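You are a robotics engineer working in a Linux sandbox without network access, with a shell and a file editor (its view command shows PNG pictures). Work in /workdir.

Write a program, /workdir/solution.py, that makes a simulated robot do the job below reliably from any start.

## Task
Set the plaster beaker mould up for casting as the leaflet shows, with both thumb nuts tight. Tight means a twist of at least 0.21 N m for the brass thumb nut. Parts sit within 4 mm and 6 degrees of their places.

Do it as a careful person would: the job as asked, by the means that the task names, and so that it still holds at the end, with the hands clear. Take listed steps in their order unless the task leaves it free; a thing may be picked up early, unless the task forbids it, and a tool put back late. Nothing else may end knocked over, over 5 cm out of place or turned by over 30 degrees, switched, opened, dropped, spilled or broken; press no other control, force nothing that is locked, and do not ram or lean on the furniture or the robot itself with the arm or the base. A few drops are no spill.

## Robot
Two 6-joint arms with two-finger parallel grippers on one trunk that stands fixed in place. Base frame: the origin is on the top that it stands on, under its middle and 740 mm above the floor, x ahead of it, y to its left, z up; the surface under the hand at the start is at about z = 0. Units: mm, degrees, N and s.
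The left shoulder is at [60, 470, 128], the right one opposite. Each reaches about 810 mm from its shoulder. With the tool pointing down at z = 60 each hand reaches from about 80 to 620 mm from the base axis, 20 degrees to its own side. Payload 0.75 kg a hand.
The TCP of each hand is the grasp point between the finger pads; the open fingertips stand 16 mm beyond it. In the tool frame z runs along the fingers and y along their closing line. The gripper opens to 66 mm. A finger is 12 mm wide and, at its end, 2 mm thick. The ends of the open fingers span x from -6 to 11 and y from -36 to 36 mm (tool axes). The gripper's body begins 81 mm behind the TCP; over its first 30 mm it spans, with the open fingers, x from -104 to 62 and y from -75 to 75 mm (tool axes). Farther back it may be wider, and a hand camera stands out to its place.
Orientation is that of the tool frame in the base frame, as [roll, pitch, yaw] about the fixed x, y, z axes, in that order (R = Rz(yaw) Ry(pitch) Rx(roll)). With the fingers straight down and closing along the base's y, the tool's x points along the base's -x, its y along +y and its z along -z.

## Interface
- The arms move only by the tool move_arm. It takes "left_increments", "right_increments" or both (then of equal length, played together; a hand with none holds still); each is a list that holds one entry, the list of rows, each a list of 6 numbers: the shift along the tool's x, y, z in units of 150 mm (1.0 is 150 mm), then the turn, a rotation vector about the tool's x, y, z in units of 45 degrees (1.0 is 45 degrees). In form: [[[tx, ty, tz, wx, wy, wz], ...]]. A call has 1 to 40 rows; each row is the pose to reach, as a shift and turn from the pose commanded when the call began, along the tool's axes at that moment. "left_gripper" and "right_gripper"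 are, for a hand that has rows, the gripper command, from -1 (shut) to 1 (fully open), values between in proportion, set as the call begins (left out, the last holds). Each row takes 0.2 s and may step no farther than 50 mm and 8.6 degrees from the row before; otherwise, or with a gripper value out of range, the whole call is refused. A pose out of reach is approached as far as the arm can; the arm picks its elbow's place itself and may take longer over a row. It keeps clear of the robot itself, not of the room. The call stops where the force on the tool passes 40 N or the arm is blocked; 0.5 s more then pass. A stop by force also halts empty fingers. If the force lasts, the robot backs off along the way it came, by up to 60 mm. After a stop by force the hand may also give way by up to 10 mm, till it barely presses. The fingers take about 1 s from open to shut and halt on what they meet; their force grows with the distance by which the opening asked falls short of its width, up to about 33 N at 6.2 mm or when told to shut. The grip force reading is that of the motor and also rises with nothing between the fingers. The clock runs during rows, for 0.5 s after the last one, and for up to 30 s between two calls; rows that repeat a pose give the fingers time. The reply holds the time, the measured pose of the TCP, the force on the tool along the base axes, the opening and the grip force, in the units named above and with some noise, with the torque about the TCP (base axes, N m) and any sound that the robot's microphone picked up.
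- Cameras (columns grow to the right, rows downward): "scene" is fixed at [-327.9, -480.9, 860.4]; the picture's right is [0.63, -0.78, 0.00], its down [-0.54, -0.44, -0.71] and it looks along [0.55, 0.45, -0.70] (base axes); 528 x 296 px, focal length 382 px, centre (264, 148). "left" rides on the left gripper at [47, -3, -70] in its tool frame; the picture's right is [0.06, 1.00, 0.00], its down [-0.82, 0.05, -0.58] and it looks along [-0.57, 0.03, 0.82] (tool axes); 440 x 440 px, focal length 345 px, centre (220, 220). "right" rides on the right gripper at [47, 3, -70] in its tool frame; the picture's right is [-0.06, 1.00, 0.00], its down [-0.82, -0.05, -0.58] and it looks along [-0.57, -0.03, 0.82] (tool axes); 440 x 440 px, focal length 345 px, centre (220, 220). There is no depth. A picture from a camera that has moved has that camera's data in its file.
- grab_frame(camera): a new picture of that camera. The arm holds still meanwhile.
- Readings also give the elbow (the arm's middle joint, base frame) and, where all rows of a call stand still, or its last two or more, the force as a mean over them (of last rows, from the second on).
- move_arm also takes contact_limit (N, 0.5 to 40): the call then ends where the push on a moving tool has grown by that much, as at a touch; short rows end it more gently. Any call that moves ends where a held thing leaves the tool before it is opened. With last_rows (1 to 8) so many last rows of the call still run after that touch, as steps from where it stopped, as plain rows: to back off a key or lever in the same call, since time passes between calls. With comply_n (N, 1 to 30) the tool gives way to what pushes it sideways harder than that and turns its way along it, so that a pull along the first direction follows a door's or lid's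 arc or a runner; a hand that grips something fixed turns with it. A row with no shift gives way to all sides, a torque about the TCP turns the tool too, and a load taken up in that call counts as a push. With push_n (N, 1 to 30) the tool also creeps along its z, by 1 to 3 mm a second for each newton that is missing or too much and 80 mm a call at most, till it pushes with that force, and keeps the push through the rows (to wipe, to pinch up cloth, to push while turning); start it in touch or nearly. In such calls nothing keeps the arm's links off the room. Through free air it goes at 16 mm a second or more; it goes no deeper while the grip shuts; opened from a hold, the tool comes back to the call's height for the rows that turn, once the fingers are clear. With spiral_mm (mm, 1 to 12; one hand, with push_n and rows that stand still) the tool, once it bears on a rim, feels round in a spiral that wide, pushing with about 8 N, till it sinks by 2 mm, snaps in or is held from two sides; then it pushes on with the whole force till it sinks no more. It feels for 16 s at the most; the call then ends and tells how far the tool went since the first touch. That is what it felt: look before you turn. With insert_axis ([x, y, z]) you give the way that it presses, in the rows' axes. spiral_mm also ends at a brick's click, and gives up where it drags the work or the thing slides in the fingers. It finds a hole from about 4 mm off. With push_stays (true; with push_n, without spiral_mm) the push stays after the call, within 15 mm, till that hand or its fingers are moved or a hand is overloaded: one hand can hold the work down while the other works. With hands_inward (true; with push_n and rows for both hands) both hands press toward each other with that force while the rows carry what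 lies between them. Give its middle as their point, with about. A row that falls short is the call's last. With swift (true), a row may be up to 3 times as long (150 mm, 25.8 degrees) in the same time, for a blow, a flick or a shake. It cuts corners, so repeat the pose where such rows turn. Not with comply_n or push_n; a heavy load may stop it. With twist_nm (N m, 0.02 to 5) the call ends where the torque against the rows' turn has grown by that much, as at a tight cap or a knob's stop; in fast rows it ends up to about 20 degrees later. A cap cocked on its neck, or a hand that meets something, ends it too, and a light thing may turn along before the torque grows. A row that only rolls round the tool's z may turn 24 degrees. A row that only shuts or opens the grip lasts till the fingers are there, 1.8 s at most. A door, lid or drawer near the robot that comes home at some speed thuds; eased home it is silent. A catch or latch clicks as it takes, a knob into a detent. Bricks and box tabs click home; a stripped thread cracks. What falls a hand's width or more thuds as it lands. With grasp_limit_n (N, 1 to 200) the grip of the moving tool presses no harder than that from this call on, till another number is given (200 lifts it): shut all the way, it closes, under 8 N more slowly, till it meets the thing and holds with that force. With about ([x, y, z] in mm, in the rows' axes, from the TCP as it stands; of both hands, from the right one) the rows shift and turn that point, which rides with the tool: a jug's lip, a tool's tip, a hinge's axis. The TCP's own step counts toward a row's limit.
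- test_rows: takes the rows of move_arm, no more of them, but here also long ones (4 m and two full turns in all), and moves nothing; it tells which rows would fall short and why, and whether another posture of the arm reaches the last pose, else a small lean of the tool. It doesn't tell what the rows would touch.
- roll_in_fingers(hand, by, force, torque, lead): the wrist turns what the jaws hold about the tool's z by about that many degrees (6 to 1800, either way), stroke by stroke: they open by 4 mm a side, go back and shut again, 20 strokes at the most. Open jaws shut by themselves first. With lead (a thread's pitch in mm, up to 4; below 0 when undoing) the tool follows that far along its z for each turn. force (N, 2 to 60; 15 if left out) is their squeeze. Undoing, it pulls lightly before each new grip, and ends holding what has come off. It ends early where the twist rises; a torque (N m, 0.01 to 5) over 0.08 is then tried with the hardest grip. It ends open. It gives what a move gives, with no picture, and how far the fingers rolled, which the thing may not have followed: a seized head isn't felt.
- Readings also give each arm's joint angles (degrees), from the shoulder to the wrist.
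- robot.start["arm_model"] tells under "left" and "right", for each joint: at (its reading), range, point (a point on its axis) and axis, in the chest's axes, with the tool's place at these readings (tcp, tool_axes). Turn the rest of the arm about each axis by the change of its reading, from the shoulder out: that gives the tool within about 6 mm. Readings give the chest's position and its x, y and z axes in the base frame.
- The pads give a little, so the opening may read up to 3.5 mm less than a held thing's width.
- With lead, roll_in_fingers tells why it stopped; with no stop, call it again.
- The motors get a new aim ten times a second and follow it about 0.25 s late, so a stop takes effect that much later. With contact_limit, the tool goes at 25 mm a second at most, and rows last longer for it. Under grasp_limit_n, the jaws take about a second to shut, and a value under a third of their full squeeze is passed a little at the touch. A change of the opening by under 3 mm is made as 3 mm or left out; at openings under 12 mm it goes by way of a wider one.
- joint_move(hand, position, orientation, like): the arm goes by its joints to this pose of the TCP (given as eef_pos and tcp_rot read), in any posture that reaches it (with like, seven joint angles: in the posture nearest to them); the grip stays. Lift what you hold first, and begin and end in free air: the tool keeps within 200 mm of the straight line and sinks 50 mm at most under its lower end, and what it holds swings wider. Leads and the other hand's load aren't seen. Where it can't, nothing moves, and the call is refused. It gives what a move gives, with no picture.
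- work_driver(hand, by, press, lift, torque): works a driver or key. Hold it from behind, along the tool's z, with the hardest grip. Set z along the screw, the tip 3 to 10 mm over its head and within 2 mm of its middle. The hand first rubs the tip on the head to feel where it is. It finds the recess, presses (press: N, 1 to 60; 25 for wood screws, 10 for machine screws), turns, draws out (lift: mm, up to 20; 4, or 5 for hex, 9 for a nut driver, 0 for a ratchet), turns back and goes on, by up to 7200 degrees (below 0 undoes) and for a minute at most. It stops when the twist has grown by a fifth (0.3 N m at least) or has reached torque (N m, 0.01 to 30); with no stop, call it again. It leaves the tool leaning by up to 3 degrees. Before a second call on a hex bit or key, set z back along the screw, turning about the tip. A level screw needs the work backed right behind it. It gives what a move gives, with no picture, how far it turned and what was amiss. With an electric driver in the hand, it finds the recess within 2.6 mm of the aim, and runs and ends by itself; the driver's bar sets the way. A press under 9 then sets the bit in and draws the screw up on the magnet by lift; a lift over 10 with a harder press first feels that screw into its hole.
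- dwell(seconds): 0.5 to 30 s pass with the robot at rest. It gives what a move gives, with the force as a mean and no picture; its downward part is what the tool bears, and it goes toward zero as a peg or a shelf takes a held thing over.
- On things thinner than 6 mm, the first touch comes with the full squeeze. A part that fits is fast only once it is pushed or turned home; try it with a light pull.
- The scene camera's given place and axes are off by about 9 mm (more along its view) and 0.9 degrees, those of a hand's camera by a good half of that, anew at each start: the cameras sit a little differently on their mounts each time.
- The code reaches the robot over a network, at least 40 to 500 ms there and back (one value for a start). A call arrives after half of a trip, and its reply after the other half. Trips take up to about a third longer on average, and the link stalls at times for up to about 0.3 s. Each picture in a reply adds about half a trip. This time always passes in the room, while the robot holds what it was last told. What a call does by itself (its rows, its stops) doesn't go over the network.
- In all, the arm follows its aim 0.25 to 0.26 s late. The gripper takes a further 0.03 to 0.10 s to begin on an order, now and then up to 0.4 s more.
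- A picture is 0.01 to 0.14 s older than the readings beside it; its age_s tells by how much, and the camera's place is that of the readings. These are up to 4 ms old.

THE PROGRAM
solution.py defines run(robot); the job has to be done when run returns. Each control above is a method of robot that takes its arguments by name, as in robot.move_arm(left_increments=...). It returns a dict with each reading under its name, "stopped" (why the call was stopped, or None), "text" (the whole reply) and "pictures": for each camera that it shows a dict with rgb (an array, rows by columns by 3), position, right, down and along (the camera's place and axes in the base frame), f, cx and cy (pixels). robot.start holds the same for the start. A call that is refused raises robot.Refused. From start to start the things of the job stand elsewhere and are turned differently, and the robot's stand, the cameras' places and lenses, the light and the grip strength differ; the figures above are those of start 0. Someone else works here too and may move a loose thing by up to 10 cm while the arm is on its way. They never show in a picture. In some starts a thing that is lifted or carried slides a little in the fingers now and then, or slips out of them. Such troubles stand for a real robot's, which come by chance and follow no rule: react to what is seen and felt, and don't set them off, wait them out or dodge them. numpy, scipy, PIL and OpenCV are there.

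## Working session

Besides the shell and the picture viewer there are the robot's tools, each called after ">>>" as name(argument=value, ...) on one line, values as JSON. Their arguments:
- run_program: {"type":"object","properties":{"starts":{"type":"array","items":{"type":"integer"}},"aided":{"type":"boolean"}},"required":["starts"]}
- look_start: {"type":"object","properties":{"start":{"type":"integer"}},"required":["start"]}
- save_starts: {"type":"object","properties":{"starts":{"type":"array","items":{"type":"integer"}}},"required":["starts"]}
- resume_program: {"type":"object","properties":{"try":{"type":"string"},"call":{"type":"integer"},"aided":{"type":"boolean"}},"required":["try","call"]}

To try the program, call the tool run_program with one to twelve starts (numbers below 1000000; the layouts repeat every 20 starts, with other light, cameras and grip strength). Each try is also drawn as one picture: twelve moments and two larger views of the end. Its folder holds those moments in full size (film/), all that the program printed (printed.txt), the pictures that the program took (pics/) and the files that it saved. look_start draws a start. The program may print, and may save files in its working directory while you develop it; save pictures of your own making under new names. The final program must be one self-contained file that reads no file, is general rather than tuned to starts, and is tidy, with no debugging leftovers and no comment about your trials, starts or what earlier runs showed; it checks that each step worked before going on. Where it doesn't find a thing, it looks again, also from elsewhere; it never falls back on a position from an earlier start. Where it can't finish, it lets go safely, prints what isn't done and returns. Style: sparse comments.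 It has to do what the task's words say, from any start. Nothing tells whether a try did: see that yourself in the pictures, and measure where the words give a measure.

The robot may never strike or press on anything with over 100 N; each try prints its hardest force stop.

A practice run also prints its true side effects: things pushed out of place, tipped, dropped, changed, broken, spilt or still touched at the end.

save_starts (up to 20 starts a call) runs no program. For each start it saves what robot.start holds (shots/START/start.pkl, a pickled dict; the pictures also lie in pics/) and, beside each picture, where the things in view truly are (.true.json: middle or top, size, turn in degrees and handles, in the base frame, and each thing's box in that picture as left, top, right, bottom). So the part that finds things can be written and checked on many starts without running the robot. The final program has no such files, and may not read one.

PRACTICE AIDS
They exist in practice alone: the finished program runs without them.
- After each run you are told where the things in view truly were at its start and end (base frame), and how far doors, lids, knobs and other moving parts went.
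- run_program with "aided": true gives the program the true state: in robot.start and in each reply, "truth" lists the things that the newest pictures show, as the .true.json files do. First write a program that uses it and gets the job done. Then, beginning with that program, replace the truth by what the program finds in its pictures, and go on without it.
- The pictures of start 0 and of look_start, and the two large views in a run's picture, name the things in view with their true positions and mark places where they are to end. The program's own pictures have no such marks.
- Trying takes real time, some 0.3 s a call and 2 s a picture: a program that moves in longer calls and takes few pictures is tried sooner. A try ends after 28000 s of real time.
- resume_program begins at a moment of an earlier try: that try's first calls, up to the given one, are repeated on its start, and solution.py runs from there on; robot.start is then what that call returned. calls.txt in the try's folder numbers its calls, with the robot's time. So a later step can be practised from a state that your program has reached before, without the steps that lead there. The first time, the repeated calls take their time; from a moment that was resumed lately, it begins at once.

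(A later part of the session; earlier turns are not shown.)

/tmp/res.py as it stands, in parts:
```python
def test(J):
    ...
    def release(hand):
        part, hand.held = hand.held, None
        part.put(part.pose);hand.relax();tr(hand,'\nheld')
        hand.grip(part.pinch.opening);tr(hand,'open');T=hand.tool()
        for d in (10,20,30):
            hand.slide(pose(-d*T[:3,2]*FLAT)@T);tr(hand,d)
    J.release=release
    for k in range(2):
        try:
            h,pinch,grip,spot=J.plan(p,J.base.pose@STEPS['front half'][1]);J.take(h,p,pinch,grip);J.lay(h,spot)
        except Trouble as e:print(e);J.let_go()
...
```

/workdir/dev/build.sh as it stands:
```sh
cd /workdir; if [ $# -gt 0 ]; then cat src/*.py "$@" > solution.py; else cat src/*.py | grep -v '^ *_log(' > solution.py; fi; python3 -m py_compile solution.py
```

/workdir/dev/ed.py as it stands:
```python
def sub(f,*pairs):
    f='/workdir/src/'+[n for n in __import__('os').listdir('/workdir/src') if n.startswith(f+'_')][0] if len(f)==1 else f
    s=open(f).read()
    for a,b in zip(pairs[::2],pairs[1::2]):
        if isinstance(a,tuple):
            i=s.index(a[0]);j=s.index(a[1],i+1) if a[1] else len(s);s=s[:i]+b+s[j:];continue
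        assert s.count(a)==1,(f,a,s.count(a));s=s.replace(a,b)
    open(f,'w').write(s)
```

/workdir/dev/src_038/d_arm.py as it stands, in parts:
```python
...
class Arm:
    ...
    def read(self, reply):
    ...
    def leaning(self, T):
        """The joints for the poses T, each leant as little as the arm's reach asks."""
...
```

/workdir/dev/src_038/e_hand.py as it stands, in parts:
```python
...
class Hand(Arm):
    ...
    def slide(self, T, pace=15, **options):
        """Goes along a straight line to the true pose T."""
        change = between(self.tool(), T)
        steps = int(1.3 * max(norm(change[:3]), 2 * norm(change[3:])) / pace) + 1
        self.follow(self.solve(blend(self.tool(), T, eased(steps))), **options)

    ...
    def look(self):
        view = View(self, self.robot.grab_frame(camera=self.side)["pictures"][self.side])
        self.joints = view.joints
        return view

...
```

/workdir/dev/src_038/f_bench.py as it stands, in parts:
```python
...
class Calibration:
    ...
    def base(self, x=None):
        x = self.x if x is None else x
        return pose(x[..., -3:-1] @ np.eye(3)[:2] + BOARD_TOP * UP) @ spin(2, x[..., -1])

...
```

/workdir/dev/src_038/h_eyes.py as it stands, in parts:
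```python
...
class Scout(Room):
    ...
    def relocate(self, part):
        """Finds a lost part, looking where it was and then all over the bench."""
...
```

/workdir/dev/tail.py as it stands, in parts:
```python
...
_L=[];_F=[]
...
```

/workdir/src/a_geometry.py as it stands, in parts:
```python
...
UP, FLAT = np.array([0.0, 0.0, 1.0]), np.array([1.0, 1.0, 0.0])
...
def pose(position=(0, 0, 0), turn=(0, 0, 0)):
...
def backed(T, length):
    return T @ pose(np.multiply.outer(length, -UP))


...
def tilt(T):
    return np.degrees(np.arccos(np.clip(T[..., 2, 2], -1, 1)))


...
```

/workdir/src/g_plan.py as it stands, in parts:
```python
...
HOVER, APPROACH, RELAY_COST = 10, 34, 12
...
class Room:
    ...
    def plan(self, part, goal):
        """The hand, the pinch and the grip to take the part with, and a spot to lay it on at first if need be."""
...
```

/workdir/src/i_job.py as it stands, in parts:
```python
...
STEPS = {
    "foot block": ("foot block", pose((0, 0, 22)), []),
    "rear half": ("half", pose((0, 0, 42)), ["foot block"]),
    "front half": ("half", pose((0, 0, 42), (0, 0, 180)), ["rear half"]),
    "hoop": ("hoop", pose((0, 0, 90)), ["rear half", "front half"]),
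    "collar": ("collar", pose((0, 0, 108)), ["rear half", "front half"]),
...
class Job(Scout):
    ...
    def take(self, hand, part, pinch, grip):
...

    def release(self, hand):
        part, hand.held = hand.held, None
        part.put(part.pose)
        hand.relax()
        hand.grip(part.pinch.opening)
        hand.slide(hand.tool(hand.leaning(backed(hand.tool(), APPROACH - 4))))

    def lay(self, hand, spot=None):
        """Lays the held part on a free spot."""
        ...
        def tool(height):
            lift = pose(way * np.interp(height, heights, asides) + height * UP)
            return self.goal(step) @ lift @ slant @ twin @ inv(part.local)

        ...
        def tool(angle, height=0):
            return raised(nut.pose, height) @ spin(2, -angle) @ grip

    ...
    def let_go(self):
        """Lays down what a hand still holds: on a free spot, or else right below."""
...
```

```bash
cd /workdir; python3 - <<'E'
exec(open('/workdir/dev/ed.py').read())
sub('i','''    def release(self, hand):
        part, hand.held''','''    def release(self, hand):
        """Lets go and backs off. A hand that lies on its side goes level, or its lower finger would tip the part."""
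        part, hand.held''',
'''        hand.grip(part.pinch.opening)
        hand.slide(hand.tool(hand.leaning(backed(hand.tool(), APPROACH - 4))))
''','''        hand.grip(part.pinch.opening)
        T = hand.tool()
        if abs(T[2, 1]) > 0.75:
            hand.slide(pose(-40 * T[:3, 2] * FLAT) @ T, 4)
        else:
            hand.slide(hand.tool(hand.leaning(backed(T, APPROACH - 4))))
''')
E
cat > /tmp/t.py <<'E'
def test(J):
    p=J.parts['rear half']
    def tr(h,t):
        h.look();print(t,[(x['centre'],x['tilt']) for x in _L[-1][2]['truth'] if 'half' in x['name'] and x['centre'][2]<85],end=' ')
    for k in range(3):
        try:
            h,pinch,grip,spot=J.plan(p,J.base.pose@STEPS['front half'][1]);J.take(h,p,pinch,grip);J.lay(h,spot);tr(h,'\nlaid')
        except Trouble as e:print(e);J.let_go()
        J.relocate(p)
        print('tilt',tilt(p.pose))
        if tilt(p.pose)<10:break
E
python3 dev/resume.py 041_start135 163 /tmp/t.py; cat dev/resume.py; ls runs | tail -5
```

```text
# usage: resume.py RUN CALL script.py  -> solution.py whose run() restores the Job J and calls test(J)
import sys,pickle,base64,zlib,os
run,call,script=sys.argv[1],int(sys.argv[2]),sys.argv[3]
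L=pickle.load(open(f'/workdir/runs/{run}/trace.pkl','rb'));f=[f for f in pickle.load(open(f'/workdir/runs/{run}/fits.pkl','rb')) if f['shape'] and f['n']<=call][-1]
st={k:v for k,v in L[0][2].items() if k not in('truth','text')}
blob=base64.b64encode(zlib.compress(pickle.dumps((st,f)))).decode()
open('/tmp/res.py','w').write(open(script).read()+f'''
def run(robot):
    import base64,zlib
    st,f=_pk.loads(zlib.decompress(base64.b64decode("{blob}")));robot.start=st;_L[0]=('start',{{}},dict(st,resumed=len(_L[0][2].get('pictures') or ()) and list(_L[0][2]['pictures'])))
    H=[Hand(robot,s) for s in('left','right')];H[0].other,H[1].other=H[::-1];J=Job(H);C=J.calibration;C.x[:]=f['cal'];C.doubt=f.get('caldoubt',C.doubt*1e-4);J.level=f.get('level',[])
    for h,b in zip(H,f['balance']):h.balance=b
    H[0].call('dwell',seconds=.5);P=list(J.parts.items())
    for h in H:h.aim=h.forward(h.joints)
    for s,T in f['things']:
        sh=globals()[s]
        if s==f['shape'] and norm(T-f['guess'])<1e-6:T=f['pose']
        if sh is BASE:t=J.base
        elif P and P[0][1].shape is sh:
            k,t=P.pop(0);t.put(T);t.lost=False
            if T[2,3]>28 and norm((T-J.base.pose)[:2,3])<100:t.put(T,J.base.frame)
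        else:t=Thing(sh,T)
        J.things.append(t)
    for k in STEPS:
        if max(J.offset(k))>4:break
        J.done.add(k)
    test(J)
''')
os.system('sh /workdir/dev/build.sh /tmp/res.py dev/tail.py')
041_start131
041_start135
041_start147
042_start135
043_start135
```

>>> resume_program(try="041_start135", call=163, aided=true)

```text
start 135: the program ran to its end; ended at 423 s after 36 calls; force stops 0; side effects: none; picture: runs/044_start135/film.png
truly, at the start (base frame, mm): mould clamp base middle [368.0, 146.0, 101.0], turned 156.0 degrees; plaster foot block middle [460.0, 365.0, 29.0], turned -90.0 degrees; plaster mould half middle [352.0, 365.0, 50.0], turned -90.0 degrees; plaster mould half middle [242.0, 430.0, 50.0], turned -71.0 degrees; mould hoop middle [446.0, -308.0, 19.0], turned -26.0 degrees; plaster pouring collar middle [495.0, -24.0, 28.0], turned 176.0 degrees; wooden clamp bar middle [200.0, -196.0, 16.0], turned 48.0 degrees; slip funnel middle [465.0, -100.0, 43.0], turned -90.0 degrees; brass thumb nut middle [403.0, -118.0, 21.0], turned 82.0 degrees; brass thumb nut middle [319.0, -223.0, 21.0], turned 11.0 degrees; mould board middle [375.0, 75.0, 6.0], turned -90.0 degrees; wooden funnel ring middle [465.0, -100.0, 24.0], turned -90.0 degrees; mould leaflet middle [640.0, 345.0, 133.0], turned -90.0 degrees
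truly, at the end (base frame, mm): mould clamp base middle [368.0, 146.0, 101.0], turned 156.0 degrees; plaster foot block middle [369.0, 147.0, 51.0], turned 156.0 degrees; plaster mould half middle [453.0, 426.0, 50.0], turned -4.0 degrees; mould hoop middle [446.0, -308.0, 19.0], turned -26.0 degrees; wooden clamp bar middle [200.0, -196.0, 16.0], turned 48.0 degrees; slip funnel middle [465.0, -100.0, 43.0], turned -90.0 degrees; brass thumb nut middle [403.0, -118.0, 21.0], turned 82.0 degrees; brass thumb nut middle [319.0, -223.0, 21.0], turned 11.0 degrees; orange t-shirt middle [360.0, 624.0, 34.0], its own corners (two of the hem, then the upper outer ends) [[279.0, 626.0, 2.0], [356.0, 645.0, 1.0], [376.0, 521.0, 1.0], [299.0, 693.0, 3.0]], the middle of its top edge [452.0, 569.0, 2.0], 18% lying open; mould leaflet middle [640.0, 345.0, 133.0], turned -90.0 degrees; mould board middle [375.0, 75.0, 6.0], turned -90.0 degrees

laid [([453.0, 426.0, 50.0], 0)] tilt 0.04888231876947522
```

```bash
cd /workdir; sh dev/build.sh; grep -n "_log\|pickle\|truth\|_tb\|_why\|open(" solution.py; awk 'length>120' solution.py; wc -l solution.py; cp solution.py dev/solution_045.py; rm -rf dev/src_045; cp -r src dev/src_045; python3 -m pyflakes solution.py 2>&1 | head
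```

```text
1958 solution.py
python3.13: No module named pyflakes
```

>>> run_program(starts=[200,201,202,203,204,205,206,207,208,209])

```text
start 200: the program ran to its end; ended at 2586 s after 1190 calls; force stops 0; side effects: none; picture: runs/045_start200/film.png
truly, at the start (base frame, mm): mould clamp base middle [325.0, 25.0, 101.0], turned -90.0 degrees; plaster foot block middle [410.0, 315.0, 29.0], turned -90.0 degrees; plaster mould half middle [269.0, 316.0, 50.0], turned -22.0 degrees; plaster mould half middle [133.0, 261.0, 45.0], turned -57.0 degrees; mould hoop middle [389.0, -351.0, 20.0], turned 28.0 degrees; plaster pouring collar middle [382.0, 199.0, 28.0], turned -144.0 degrees; wooden clamp bar middle [167.0, -244.0, 18.0], turned -20.0 degrees; slip funnel middle [443.0, -2.0, 39.0], turned -104.0 degrees; brass thumb nut middle [272.0, -133.0, 21.0], turned -13.0 degrees; brass thumb nut middle [354.0, -227.0, 21.0], turned -152.0 degrees; mould board middle [325.0, 25.0, 6.0], turned -90.0 degrees; wooden funnel ring middle [415.0, -150.0, 24.0], turned -90.0 degrees; mould leaflet middle [591.0, 320.0, 133.0], turned -90.0 degrees
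truly, at the end (base frame, mm): mould clamp base middle [325.0, 25.0, 101.0], turned -90.0 degrees; plaster foot block middle [325.0, 26.0, 50.0], turned -90.0 degrees; plaster mould half middle [302.0, 27.0, 91.0], turned 89.0 degrees; plaster mould half middle [346.0, 26.0, 91.0], turned -91.0 degrees; mould hoop middle [324.0, 27.0, 111.0], turned -91.0 degrees; plaster pouring collar middle [325.0, 27.0, 137.0], turned -128.0 degrees; wooden clamp bar middle [324.0, 25.0, 159.0], turned 90.0 degrees; slip funnel middle [213.0, 12.0, 31.0], turned -43.0 degrees; brass thumb nut middle [325.0, -63.0, 174.0], turned -15.0 degrees; brass thumb nut middle [325.0, 113.0, 174.0], turned -178.0 degrees; orange t-shirt middle [309.0, 571.0, 35.0], its own corners (two of the hem, then the upper outer ends) [[229.0, 576.0, 2.0], [306.0, 595.0, 2.0], [326.0, 471.0, 1.0], [249.0, 643.0, 3.0]], the middle of its top edge [402.0, 519.0, 2.0], 18% lying open; mould leaflet middle [591.0, 320.0, 133.0], turned -90.0 degrees; wooden funnel ring middle [415.0, -150.0, 24.0], turned -90.0 degrees
Stopped: the funnel can't be brought home.
Not done: funnel.

start 201: the program ran to its end; ended at 1816 s after 958 calls; force stops 0; side effects: none; picture: runs/045_start201/film.png
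truly, at the start (base frame, mm): mould clamp base middle [281.0, 10.0, 101.0], turned -169.0 degrees; plaster foot block middle [401.0, 339.0, 29.0], turned 103.0 degrees; plaster mould half middle [302.0, 315.0, 50.0], turned -90.0 degrees; plaster mould half middle [119.0, 285.0, 38.0], turned -87.0 degrees; mould hoop middle [336.0, -332.0, 21.0], turned -102.0 degrees; plaster pouring collar middle [425.0, 200.0, 28.0], turned -90.0 degrees; wooden clamp bar middle [214.0, -297.0, 18.0], turned 73.0 degrees; slip funnel middle [467.0, -66.0, 39.0], turned 74.0 degrees; brass thumb nut middle [279.0, -134.0, 21.0], turned 135.0 degrees; brass thumb nut middle [319.0, -236.0, 21.0], turned -103.0 degrees; mould board middle [325.0, 25.0, 6.0], turned -90.0 degrees; wooden funnel ring middle [415.0, -150.0, 24.0], turned -90.0 degrees; mould leaflet middle [590.0, 295.0, 133.0], turned -90.0 degrees
truly, at the end (base frame, mm): mould clamp base middle [283.0, 9.0, 101.0], turned -169.0 degrees; plaster foot block middle [284.0, 8.0, 50.0], turned 11.0 degrees; plaster mould half middle [280.0, 29.0, 91.0], turned 11.0 degrees; mould hoop middle [284.0, 8.0, 112.0], turned 11.0 degrees; plaster pouring collar middle [285.0, 7.0, 137.0], turned -121.0 degrees; wooden clamp bar middle [282.0, 8.0, 159.0], turned -169.0 degrees; slip funnel middle [281.0, 8.0, 172.0], turned 100.0 degrees; brass thumb nut middle [369.0, 26.0, 174.0], turned 73.0 degrees; brass thumb nut middle [197.0, -8.0, 174.0], turned -19.0 degrees; orange t-shirt middle [309.0, 571.0, 35.0], its own corners (two of the hem, then the upper outer ends) [[229.0, 576.0, 2.0], [306.0, 595.0, 2.0], [326.0, 471.0, 1.0], [249.0, 643.0, 3.0]], the middle of its top edge [402.0, 519.0, 2.0], 18% lying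 open; mould leaflet middle [590.0, 295.0, 133.0], turned -90.0 degrees; wooden funnel ring middle [415.0, -150.0, 24.0], turned -90.0 degrees
The mould is set up.

start 202: the program ran to its end; ended at 1598 s after 868 calls; force stops 0; side effects: none; picture: runs/045_start202/film.png
truly, at the start (base frame, mm): mould clamp base middle [312.0, 119.0, 101.0], turned 90.0 degrees; plaster foot block middle [460.0, 365.0, 29.0], turned -90.0 degrees; plaster mould half middle [365.0, 331.0, 50.0], turned 107.0 degrees; plaster mould half middle [273.0, 333.0, 50.0], turned 101.0 degrees; mould hoop middle [485.0, -268.0, 21.0], turned 154.0 degrees; plaster pouring collar middle [445.0, 201.0, 28.0], turned 176.0 degrees; wooden clamp bar middle [173.0, -194.0, 14.0], turned 127.0 degrees; slip funnel middle [511.0, -21.0, 39.0], turned -100.0 degrees; brass thumb nut middle [352.0, -68.0, 21.0], turned 7.0 degrees; brass thumb nut middle [330.0, -236.0, 21.0], turned -174.0 degrees; mould board middle [375.0, 75.0, 6.0], turned -90.0 degrees; wooden funnel ring middle [465.0, -100.0, 24.0], turned -90.0 degrees; mould leaflet middle [640.0, 345.0, 133.0], turned -90.0 degrees
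truly, at the end (base frame, mm): mould clamp base middle [312.0, 119.0, 101.0], turned 90.0 degrees; plaster foot block middle [313.0, 118.0, 50.0], turned -90.0 degrees; plaster mould half middle [292.0, 117.0, 91.0], turned 91.0 degrees; plaster mould half middle [336.0, 118.0, 91.0], turned -89.0 degrees; mould hoop middle [314.0, 117.0, 113.0], turned -89.0 degrees; plaster pouring collar middle [313.0, 119.0, 137.0], turned 162.0 degrees; wooden clamp bar middle [313.0, 118.0, 159.0], turned 90.0 degrees; slip funnel middle [314.0, 118.0, 172.0], turned -106.0 degrees; brass thumb nut middle [312.0, 207.0, 174.0], turned 27.0 degrees; brass thumb nut middle [313.0, 31.0, 174.0], turned -63.0 degrees; orange t-shirt middle [359.0, 621.0, 35.0], its own corners (two of the hem, then the upper outer ends) [[279.0, 626.0, 2.0], [356.0, 645.0, 2.0], [376.0, 521.0, 1.0], [299.0, 693.0, 3.0]], the middle of its top edge [452.0, 569.0, 2.0], 18% lying open; mould leaflet middle [640.0, 345.0, 133.0], turned -90.0 degrees
The mould is set up.

start 203: the program ran to its end; ended at 1729 s after 1013 calls; force stops 0; side effects: none; picture: runs/045_start203/film.png
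truly, at the start (base frame, mm): mould clamp base middle [345.0, -37.0, 101.0], turned -170.0 degrees; plaster foot block middle [456.0, 325.0, 29.0], turned -94.0 degrees; plaster mould half middle [362.0, 330.0, 50.0], turned -93.0 degrees; plaster mould half middle [206.0, 327.0, 48.0], turned 171.0 degrees; mould hoop middle [494.0, -333.0, 21.0], turned -114.0 degrees; plaster pouring collar middle [462.0, 159.0, 28.0], turned 95.0 degrees; wooden clamp bar middle [280.0, -305.0, 18.0], turned 94.0 degrees; slip funnel middle [465.0, -200.0, 43.0], turned -90.0 degrees; brass thumb nut middle [377.0, -219.0, 21.0], turned -103.0 degrees; brass thumb nut middle [381.0, -347.0, 21.0], turned 115.0 degrees; mould board middle [375.0, -25.0, 6.0], turned -90.0 degrees; wooden funnel ring middle [465.0, -200.0, 24.0], turned -90.0 degrees; mould leaflet middle [640.0, 245.0, 133.0], turned -90.0 degrees
truly, at the end (base frame, mm): mould clamp base middle [346.0, -38.0, 101.0], turned -170.0 degrees; plaster foot block middle [346.0, -37.0, 50.0], turned 10.0 degrees; plaster mould half middle [350.0, -59.0, 91.0], turned -169.0 degrees; plaster mould half middle [342.0, -16.0, 91.0], turned 11.0 degrees; mould hoop middle [346.0, -38.0, 112.0], turned -169.0 degrees; plaster pouring collar middle [346.0, -37.0, 137.0], turned -54.0 degrees; wooden clamp bar middle [345.0, -38.0, 159.0], turned 10.0 degrees; slip funnel middle [344.0, -39.0, 172.0], turned -73.0 degrees; brass thumb nut middle [433.0, -23.0, 174.0], turned 178.0 degrees; brass thumb nut middle [259.0, -52.0, 174.0], turned 146.0 degrees; orange t-shirt middle [359.0, 521.0, 35.0], its own corners (two of the hem, then the upper outer ends) [[279.0, 526.0, 2.0], [356.0, 545.0, 2.0], [376.0, 421.0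, 1.0], [299.0, 593.0, 3.0]], the middle of its top edge [452.0, 469.0, 2.0], 18% lying open
The mould is set up.

start 204: the program ran to its end; ended at 1599 s after 953 calls; force stops 0; side effects: none; picture: runs/045_start204/film.png
truly, at the start (base frame, mm): mould clamp base middle [369.0, 43.0, 101.0], turned 2.0 degrees; plaster foot block middle [460.0, 365.0, 29.0], turned -90.0 degrees; plaster mould half middle [352.0, 365.0, 50.0], turned -90.0 degrees; plaster mould half middle [238.0, 321.0, 50.0], turned 136.0 degrees; mould hoop middle [507.0, -235.0, 21.0], turned 25.0 degrees; plaster pouring collar middle [368.0, 180.0, 28.0], turned -150.0 degrees; wooden clamp bar middle [192.0, -226.0, 16.0], turned 27.0 degrees; slip funnel middle [465.0, -100.0, 43.0], turned -90.0 degrees; brass thumb nut middle [365.0, -94.0, 21.0], turned 76.0 degrees; brass thumb nut middle [330.0, -227.0, 21.0], turned -10.0 degrees; wooden funnel ring middle [465.0, -100.0, 24.0], turned -90.0 degrees; mould board middle [375.0, 75.0, 6.0], turned -90.0 degrees
truly, at the end (base frame, mm): mould clamp base middle [368.0, 44.0, 101.0], turned 2.0 degrees; plaster foot block middle [369.0, 43.0, 50.0], turned -178.0 degrees; plaster mould half middle [371.0, 21.0, 91.0], turned -177.0 degrees; plaster mould half middle [368.0, 65.0, 91.0], turned 3.0 degrees; mould hoop middle [369.0, 43.0, 113.0], turned 3.0 degrees; plaster pouring collar middle [368.0, 43.0, 137.0], turned -162.0 degrees; wooden clamp bar middle [368.0, 43.0, 159.0], turned -178.0 degrees; slip funnel middle [368.0, 42.0, 172.0], turned -60.0 degrees; brass thumb nut middle [280.0, 40.0, 174.0], turned 73.0 degrees; brass thumb nut middle [456.0, 47.0, 174.0], turned -136.0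 degrees; orange t-shirt middle [359.0, 621.0, 35.0], its own corners (two of the hem, then the upper outer ends) [[279.0, 626.0, 2.0], [356.0, 645.0, 2.0], [376.0, 521.0, 1.0], [299.0, 693.0, 3.0]], the middle of its top edge [452.0, 569.0, 2.0], 18% lying open; mould leaflet middle [640.0, 345.0, 133.0], turned -90.0 degrees
The mould is set up.

start 205: the program ran to its end; ended at 1727 s after 1017 calls; force stops 0; side effects: none; picture: runs/045_start205/film.png
truly, at the start (base frame, mm): mould clamp base middle [315.0, 182.0, 101.0], turned 1.0 degrees; plaster foot block middle [472.0, 431.0, 29.0], turned -73.0 degrees; plaster mould half middle [352.0, 365.0, 50.0], turned -90.0 degrees; plaster mould half middle [242.0, 436.0, 50.0], turned 102.0 degrees; mould hoop middle [497.0, -287.0, 19.0], turned 36.0 degrees; plaster pouring collar middle [386.0, 51.0, 28.0], turned 2.0 degrees; wooden clamp bar middle [201.0, -184.0, 15.0], turned -77.0 degrees; slip funnel middle [465.0, -100.0, 43.0], turned -90.0 degrees; brass thumb nut middle [340.0, -51.0, 21.0], turned -61.0 degrees; brass thumb nut middle [351.0, -291.0, 21.0], turned 130.0 degrees; mould board middle [375.0, 75.0, 6.0], turned -90.0 degrees; wooden funnel ring middle [465.0, -100.0, 24.0], turned -90.0 degrees; mould leaflet middle [640.0, 345.0, 133.0], turned -90.0 degrees; orange t-shirt middle [359.0, 621.0, 35.0], its own corners (two of the hem, then the upper outer ends) [[279.0, 626.0, 2.0], [356.0, 645.0, 2.0], [376.0, 521.0, 1.0], [299.0, 693.0, 3.0]], the middle of its top edge [452.0, 569.0, 2.0], 18% lying open
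truly, at the end (base frame, mm): mould clamp base middle [315.0, 182.0, 101.0], turned 1.0 degrees; plaster foot block middle [316.0, 182.0, 50.0], turned 1.0 degrees; plaster mould half middle [316.0, 203.0, 91.0], turned 0.0 degrees; plaster mould half middle [317.0, 160.0, 91.0], turned -180.0 degrees; mould hoop middle [317.0, 182.0, 112.0], turned -180.0 degrees; plaster pouring collar middle [318.0, 182.0, 137.0], turned 2.0 degrees; wooden clamp bar middle [315.0, 182.0, 159.0], turned 1.0 degrees; slip funnel middle [316.0, 183.0, 172.0], turned -71.0 degrees; brass thumb nut middle [227.0, 181.0, 174.0], turned -71.0 degrees; brass thumb nut middle [403.0, 184.0, 174.0], turned 149.0 degrees; orange t-shirt middle [359.0, 621.0, 35.0], its own corners (two of the hem, then the upper outer ends) [[279.0, 626.0, 2.0], [356.0, 645.0, 2.0], [376.0, 521.0, 1.0], [299.0, 693.0, 3.0]], the middle of its top edge [452.0, 569.0, 2.0], 18% lying open; mould leaflet middle [640.0, 345.0, 133.0], turned -90.0 degrees
The mould is set up.

start 206: the program ran to its end; ended at 1486 s after 891 calls; force stops 0; side effects: none; picture: runs/045_start206/film.png
truly, at the start (base frame, mm): mould clamp base middle [325.0, 25.0, 101.0], turned -90.0 degrees; plaster foot block middle [410.0, 315.0, 29.0], turned -90.0 degrees; plaster mould half middle [302.0, 315.0, 50.0], turned -90.0 degrees; plaster mould half middle [203.0, 253.0, 50.0], turned 67.0 degrees; mould hoop middle [453.0, -312.0, 21.0], turned -16.0 degrees; plaster pouring collar middle [333.0, 196.0, 28.0], turned -88.0 degrees; wooden clamp bar middle [157.0, -230.0, 17.0], turned 139.0 degrees; slip funnel middle [438.0, -67.0, 39.0], turned -84.0 degrees; brass thumb nut middle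 [352.0, -174.0, 21.0], turned -152.0 degrees; brass thumb nut middle [346.0, -250.0, 21.0], turned -3.0 degrees; mould board middle [325.0, 25.0, 6.0], turned -90.0 degrees; wooden funnel ring middle [415.0, -150.0, 24.0], turned -90.0 degrees; mould leaflet middle [594.0, 294.0, 133.0], turned -89.0 degrees
truly, at the end (base frame, mm): mould clamp base middle [325.0, 24.0, 101.0], turned -90.0 degrees; plaster foot block middle [326.0, 23.0, 50.0], turned -90.0 degrees; plaster mould half middle [347.0, 23.0, 91.0], turned -90.0 degrees; plaster mould half middle [303.0, 23.0, 91.0], turned 90.0 degrees; mould hoop middle [325.0, 23.0, 112.0], turned -90.0 degrees; plaster pouring collar middle [325.0, 23.0, 137.0], turned -106.0 degrees; wooden clamp bar middle [324.0, 24.0, 159.0], turned 90.0 degrees; slip funnel middle [325.0, 23.0, 172.0], turned -140.0 degrees; brass thumb nut middle [325.0, -64.0, 174.0], turned -151.0 degrees; brass thumb nut middle [325.0, 112.0, 174.0], turned -105.0 degrees; orange t-shirt middle [309.0, 571.0, 35.0], its own corners (two of the hem, then the upper outer ends) [[229.0, 576.0, 2.0], [306.0, 595.0, 2.0], [326.0, 471.0, 1.0], [249.0, 643.0, 3.0]], the middle of its top edge [402.0, 519.0, 2.0], 18% lying open; mould leaflet middle [594.0, 294.0, 133.0], turned -89.0 degrees
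The mould is set up.

start 207: the program ran to its end; ended at 1687 s after 951 calls; force stops 0; side effects: none; picture: runs/045_start207/film.png
truly, at the start (base frame, mm): mould clamp base middle [356.0, 55.0, 101.0], turned 171.0 degrees; plaster foot block middle [410.0, 315.0, 29.0], turned -90.0 degrees; plaster mould half middle [302.0, 315.0, 50.0], turned -90.0 degrees; plaster mould half middle [151.0, 268.0, 47.0], turned 16.0 degrees; mould hoop middle [416.0, -253.0, 21.0], turned -99.0 degrees; plaster pouring collar middle [345.0, 200.0, 28.0], turned -12.0 degrees; wooden clamp bar middle [219.0, -261.0, 18.0], turned 101.0 degrees; slip funnel middle [399.0, -76.0, 39.0], turned -176.0 degrees; brass thumb nut middle [342.0, -78.0, 21.0], turned -87.0 degrees; brass thumb nut middle [370.0, -356.0, 13.0], turned 87.0 degrees; wooden funnel ring middle [415.0, -150.0, 24.0], turned -90.0 degrees; mould board middle [325.0, 25.0, 6.0], turned -90.0 degrees; mould leaflet middle [593.0, 306.0, 133.0], turned -90.0 degrees
truly, at the end (base frame, mm): mould clamp base middle [356.0, 58.0, 101.0], turned 172.0 degrees; plaster foot block middle [357.0, 57.0, 50.0], turned 171.0 degrees; plaster mould half middle [355.0, 35.0, 91.0], turned 172.0 degrees; plaster mould half middle [361.0, 79.0, 91.0], turned -8.0 degrees; mould hoop middle [358.0, 57.0, 112.0], turned 172.0 degrees; plaster pouring collar middle [357.0, 57.0, 137.0], turned -19.0 degrees; wooden clamp bar middle [356.0, 59.0, 159.0], turned 172.0 degrees; slip funnel middle [356.0, 59.0, 172.0], turned 174.0 degrees; brass thumb nut middle [443.0, 45.0, 174.0], turned -98.0 degrees; brass thumb nut middle [269.0, 71.0, 174.0], turned -138.0 degrees; orange t-shirt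 middle [309.0, 571.0, 35.0], its own corners (two of the hem, then the upper outer ends) [[229.0, 576.0, 2.0], [306.0, 595.0, 2.0], [326.0, 471.0, 1.0], [249.0, 643.0, 3.0]], the middle of its top edge [402.0, 519.0, 2.0], 18% lying open; mould leaflet middle [593.0, 306.0, 133.0], turned -90.0 degrees; wooden funnel ring middle [415.0, -150.0, 24.0], turned -90.0 degrees
The mould is set up.

start 208: the program ran to its end; ended at 1746 s after 916 calls; force stops 0; side effects: none; picture: runs/045_start208/film.png
truly, at the start (base frame, mm): mould clamp base middle [321.0, 50.0, 101.0], turned -112.0 degrees; plaster foot block middle [467.0, 331.0, 29.0], turned 88.0 degrees; plaster mould half middle [358.0, 283.0, 50.0], turned 99.0 degrees; plaster mould half middle [225.0, 286.0, 50.0], turned 84.0 degrees; mould hoop middle [495.0, -313.0, 21.0], turned 127.0 degrees; plaster pouring collar middle [475.0, 150.0, 28.0], turned -90.0 degrees; wooden clamp bar middle [304.0, -260.0, 18.0], turned -35.0 degrees; slip funnel middle [498.0, -51.0, 39.0], turned 76.0 degrees; brass thumb nut middle [502.0, 66.0, 21.0], turned -118.0 degrees; brass thumb nut middle [392.0, -405.0, 13.0], turned 57.0 degrees; wooden funnel ring middle [465.0, -200.0, 24.0], turned -90.0 degrees; mould board middle [375.0, -25.0, 6.0], turned -90.0 degrees; mould leaflet middle [641.0, 237.0, 133.0], turned -90.0 degrees
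truly, at the end (base frame, mm): mould clamp base middle [321.0, 48.0, 101.0], turned -112.0 degrees; plaster foot block middle [321.0, 48.0, 50.0], turned 68.0 degrees; plaster mould half middle [301.0, 55.0, 91.0], turned 69.0 degrees; plaster mould half middle [342.0, 40.0, 91.0], turned -111.0 degrees; mould hoop middle [321.0, 48.0, 113.0], turned 69.0 degrees; plaster pouring collar middle [320.0, 47.0, 137.0], turned -115.0 degrees; wooden clamp bar middle [321.0, 48.0, 159.0], turned 68.0 degrees; slip funnel middle [322.0, 46.0, 172.0], turned 89.0 degrees; brass thumb nut middle [289.0, -33.0, 174.0], turned -142.0 degrees; brass thumb nut middle [354.0, 130.0, 174.0], turned 41.0 degrees; orange t-shirt middle [359.0, 521.0, 35.0], its own corners (two of the hem, then the upper outer ends) [[279.0, 526.0, 2.0], [356.0, 545.0, 2.0], [376.0, 421.0, 1.0], [299.0, 593.0, 3.0]], the middle of its top edge [452.0, 469.0, 2.0], 18% lying open
The mould is set up.

start 209: the program ran to its end; ended at 1513 s after 943 calls; force stops 0; side effects: none; picture: runs/045_start209/film.png
truly, at the start (base frame, mm): mould clamp base middle [375.0, 75.0, 101.0], turned -90.0 degrees; plaster foot block middle [460.0, 365.0, 29.0], turned -90.0 degrees; plaster mould half middle [352.0, 365.0, 50.0], turned -90.0 degrees; plaster mould half middle [254.0, 317.0, 50.0], turned 78.0 degrees; mould hoop middle [519.0, -240.0, 21.0], turned 20.0 degrees; plaster pouring collar middle [514.0, -17.0, 28.0], turned 79.0 degrees; wooden clamp bar middle [230.0, -181.0, 18.0], turned -117.0 degrees; slip funnel middle [465.0, -100.0, 43.0], turned -90.0 degrees; brass thumb nut middle [517.0, 65.0, 21.0], turned -156.0 degrees; brass thumb nut middle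 [341.0, -288.0, 21.0], turned -101.0 degrees; wooden funnel ring middle [465.0, -100.0, 24.0], turned -90.0 degrees; mould board middle [375.0, 75.0, 6.0], turned -90.0 degrees; mould leaflet middle [640.0, 345.0, 133.0], turned -90.0 degrees
truly, at the end (base frame, mm): mould clamp base middle [376.0, 75.0, 101.0], turned -90.0 degrees; plaster foot block middle [377.0, 75.0, 50.0], turned -90.0 degrees; plaster mould half middle [355.0, 75.0, 91.0], turned 90.0 degrees; plaster mould half middle [399.0, 75.0, 91.0], turned -90.0 degrees; mould hoop middle [377.0, 75.0, 112.0], turned 91.0 degrees; plaster pouring collar middle [377.0, 74.0, 137.0], turned 75.0 degrees; wooden clamp bar middle [375.0, 75.0, 159.0], turned -90.0 degrees; slip funnel middle [375.0, 76.0, 172.0], turned -3.0 degrees; brass thumb nut middle [376.0, 163.0, 174.0], turned -162.0 degrees; brass thumb nut middle [376.0, -13.0, 174.0], turned -2.0 degrees; orange t-shirt middle [359.0, 621.0, 35.0], its own corners (two of the hem, then the upper outer ends) [[279.0, 626.0, 2.0], [356.0, 645.0, 2.0], [376.0, 521.0, 1.0], [299.0, 693.0, 3.0]], the middle of its top edge [452.0, 569.0, 2.0], 18% lying open; mould leaflet middle [640.0, 345.0, 133.0], turned -90.0 degrees
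The mould is set up.
```

```bash
cd /workdir; cat /tmp/p.py; ls runs/045_start200; ls runs/045_start200/pics | grep png | tail -150 | tr '\n' ' '; sed -n 1,3p runs/045_start200/calls.txt
```

```text
import sys,glob,os,cv2,numpy as np
run=sys.argv[1];C=[l.split() for l in open(f'/workdir/runs/{run}/calls.txt') if 'grab' in l]
F=sorted([f for f in glob.glob(f'/workdir/runs/{run}/pics/*.png') if not os.path.basename(f).startswith('000')],key=lambda f:int(os.path.basename(f).split('_')[0]))
M={int(c[0]):f for c,f in zip(C,F)}
if len(sys.argv)<3:print(len(C),len(F),' '.join('%d%s'%(n,f[-8]=='l' and 'L' or 'R') for n,f in M.items()));sys.exit()
I=[]
for n in map(int,sys.argv[2:]):
    o=cv2.resize(cv2.imread(M[n])[::-1,::-1],(380,380));cv2.putText(o,str(n),(3,16),0,.55,(0,255,255),1);I.append(o)
while len(I)%4:I.append(I[0]*0)
cv2.imwrite('/workdir/v/a.png',np.vstack([np.hstack(I[i:i+4]) for i in range(0,len(I),4)]))
calls.txt
film
film.png
pics
printed.txt
solution.py
1122_left.png 1124_left.png 1126_left.png 1128_left.png 1130_left.png 1132_left.png 1134_left.png 1136_left.png 1138_left.png 113_left.png 1140_left.png 1142_left.png 1144_left.png 1147_left.png 1150_left.png 1152_left.png 1154_left.png 1156_left.png 1158_left.png 1160_left.png 1162_left.png 1164_left.png 1166_left.png 1168_left.png 1170_left.png 1172_left.png 1174_left.png 1177_left.png 1179_left.png 1181_left.png 1183_left.png 1185_left.png 1187_left.png 1190_left.png 1192_left.png 1194_left.png 1196_left.png 1198_left.png 1200_left.png 1202_left.png 1204_left.png 1207_left.png 1209_left.png 1211_left.png 1213_left.png 1215_left.png 1217_left.png 1219_left.png 1221_left.png 1223_left.png 1225_left.png 1227_left.png 1229_left.png 1231_left.png 1234_left.png 1237_left.png 1239_left.png 1241_left.png 1243_left.png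 1245_left.png 1247_left.png 1249_left.png 1251_left.png 1253_left.png 1255_left.png 1257_left.png 1259_left.png 1261_left.png 128_left.png 133_left.png 136_left.png 138_left.png 145_left.png 147_left.png 160_left.png 167_left.png 170_right.png 173_right.png 179_right.png 182_right.png 210_right.png 216_right.png 218_right.png 248_left.png 250_left.png 267_left.png 270_left.png 289_left.png 291_left.png 308_left.png 310_left.png 326_left.png 328_left.png 331_left.png 333_left.png 339_left.png 341_left.png 354_left.png 359_left.png 362_right.png 364_right.png 371_right.png 374_right.png 394_right.png 399_right.png 403_right.png 405_right.png 411_right.png 413_right.png 424_right.png 430_right.png 432_right.png 619_right.png 622_right.png 624_right.png 630_right.png 643_left.png 645_left.png 652_left.png 654_left.png 668_left.png 673_left.png 676_left.png 875_left.png 878_right.png 880_right.png 893_left.png 895_left.png 899_right.png 901_right.png 903_right.png 906_right.png 908_right.png 910_right.png 912_right.png 918_right.png 942_left.png 944_left.png 947_right.png 949_right.png 952_left.png 954_left.png 956_left.png 959_left.png 961_left.png 967_left.png 989_left.png 991_left.png 993_left.png 995_left.png 1 4.9 s move_arm
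2 6.0 s joint_move
3 9.9 s move_arm
```

View /workdir/runs/045_start200/film.png

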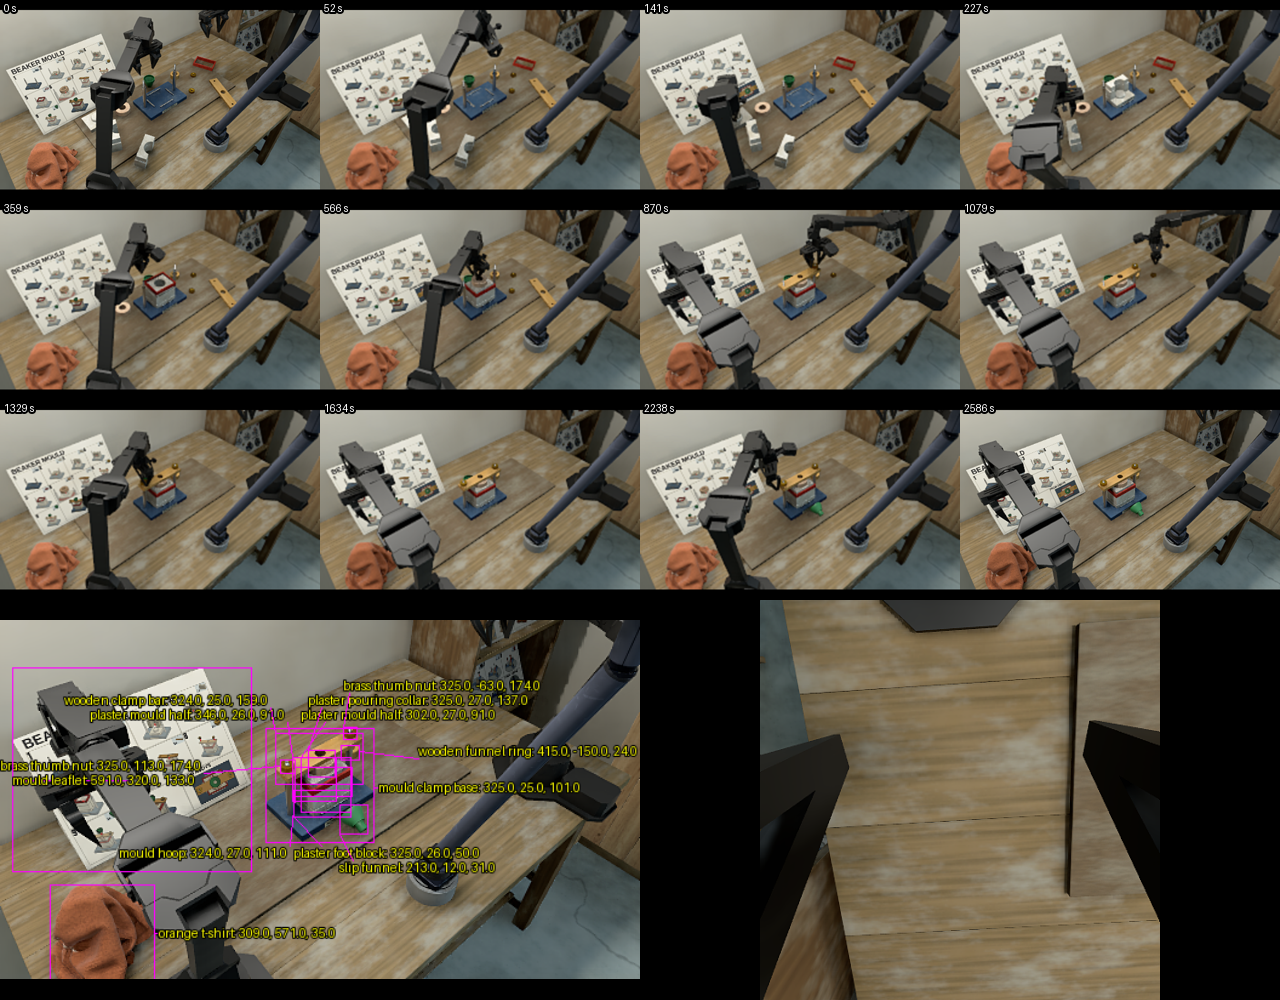

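```bash
cd /workdir; python3 /tmp/p.py 045_start200 | cut -c 400-900; sed -n 800,960p runs/045_start200/calls.txt | awk '{printf "%s:%d%s ", $1,$2,substr($4,1,1)}'
```

```text
2L 815R 817R 830L 832L 835R 837R 839R 842R 844R 846R 848R 854R 877L 879L 882R 884R 887L 889L 891L 894L 896L 902L 923L 925L 927L 929L 934R 936R 938R 940R 943L 945L 947L 949L 951L 954L 956L 960R 962R 968R 970R 986R 990R 1003R 1008R 1010R 1013L 1015L 1017L 1019L 1021L 1023L 1025L 1027L 1029L 1031L 1034L 1036L 1039L 1041L 1043L 1045L 1047L 1049L 1051L 1053L 1055L 1057L 1059L 1061L 1063L 1065L 1067L 1069L 1071L 1073L 1075L 1078L 1080L 1082L 1084L 1086L 1088L 1090L 1092L 1094L 1096L 1098L 1100L 1102L 1
800:1561m 801:1563m 802:1565m 803:1566d 804:1568m 805:1569m 806:1570m 807:1572m 808:1573m 809:1575m 810:1576m 811:1579m 812:1579g 813:1584m 814:1590m 815:1591g 816:1593m 817:1593g 818:1595m 819:1597m 820:1600m 821:1601d 822:1604m 823:1606m 824:1613m 825:1614j 826:1615m 827:1619m 828:1620j 829:1622m 830:1622g 831:1628m 832:1629g 833:1634m 834:1638m 835:1638g 836:1644m 837:1644g 838:1650m 839:1650g 840:1657m 841:1658m 842:1659g 843:1664m 844:1664g 845:1674m 846:1675g 847:1677m 848:1678g 849:1679m 850:1681m 851:1684m 852:1685d 853:1687m 854:1688g 855:1691m 856:1697m 857:1698j 858:1699m 859:1701m 860:1702m 861:1703m 862:1704m 863:1705m 864:1706m 865:1707m 866:1708m 867:1710m 868:1711m 869:1712m 870:1713m 871:1715m 872:1717m 873:1722m 874:1726m 875:1727j 876:1729m 877:1729g 878:1735m 879:1735g 880:1740m 881:1744m 882:1744g 883:1749m 884:1749g 885:1756m 886:1761m 887:1761g 888:1767m 889:1767g 890:1769m 891:1769g 892:1782m 893:1786m 894:1786g 895:1789m 896:1789g 897:1791m 898:1793m 899:1796m 900:1797d 901:1799m 902:1800g 903:1804m 904:1811m 905:1816m 906:1818j 907:1819m 908:1821m 909:1822m 910:1823m 911:1824m 912:1825m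 913:1826m 914:1827m 915:1828m 916:1829m 917:1830m 918:1831m 919:1832m 920:1835m 921:1837m 922:1842m 923:1842g 924:1847m 925:1847g 926:1851m 927:1851g 928:1856m 929:1856g 930:1861m 931:1864m 932:1865j 933:1867m 934:1867g 935:1870m 936:1871g 937:1874m 938:1874g 939:1877m 940:1877g 941:1881m 942:1884m 943:1885g 944:1888m 945:1888g 946:1891m 947:1891g 948:1894m 949:1895g 950:1904m 951:1905g 952:1911m 953:1913m 954:1913g 955:1915m 956:1916g 957:1928m 958:1932m 959:1938m 960:1938g 
```

```bash
cd /workdir; python3 /tmp/p.py 045_start200 817 830 848 854 877 887 896 902 923 927 947 956
```

```text
(no output)
```

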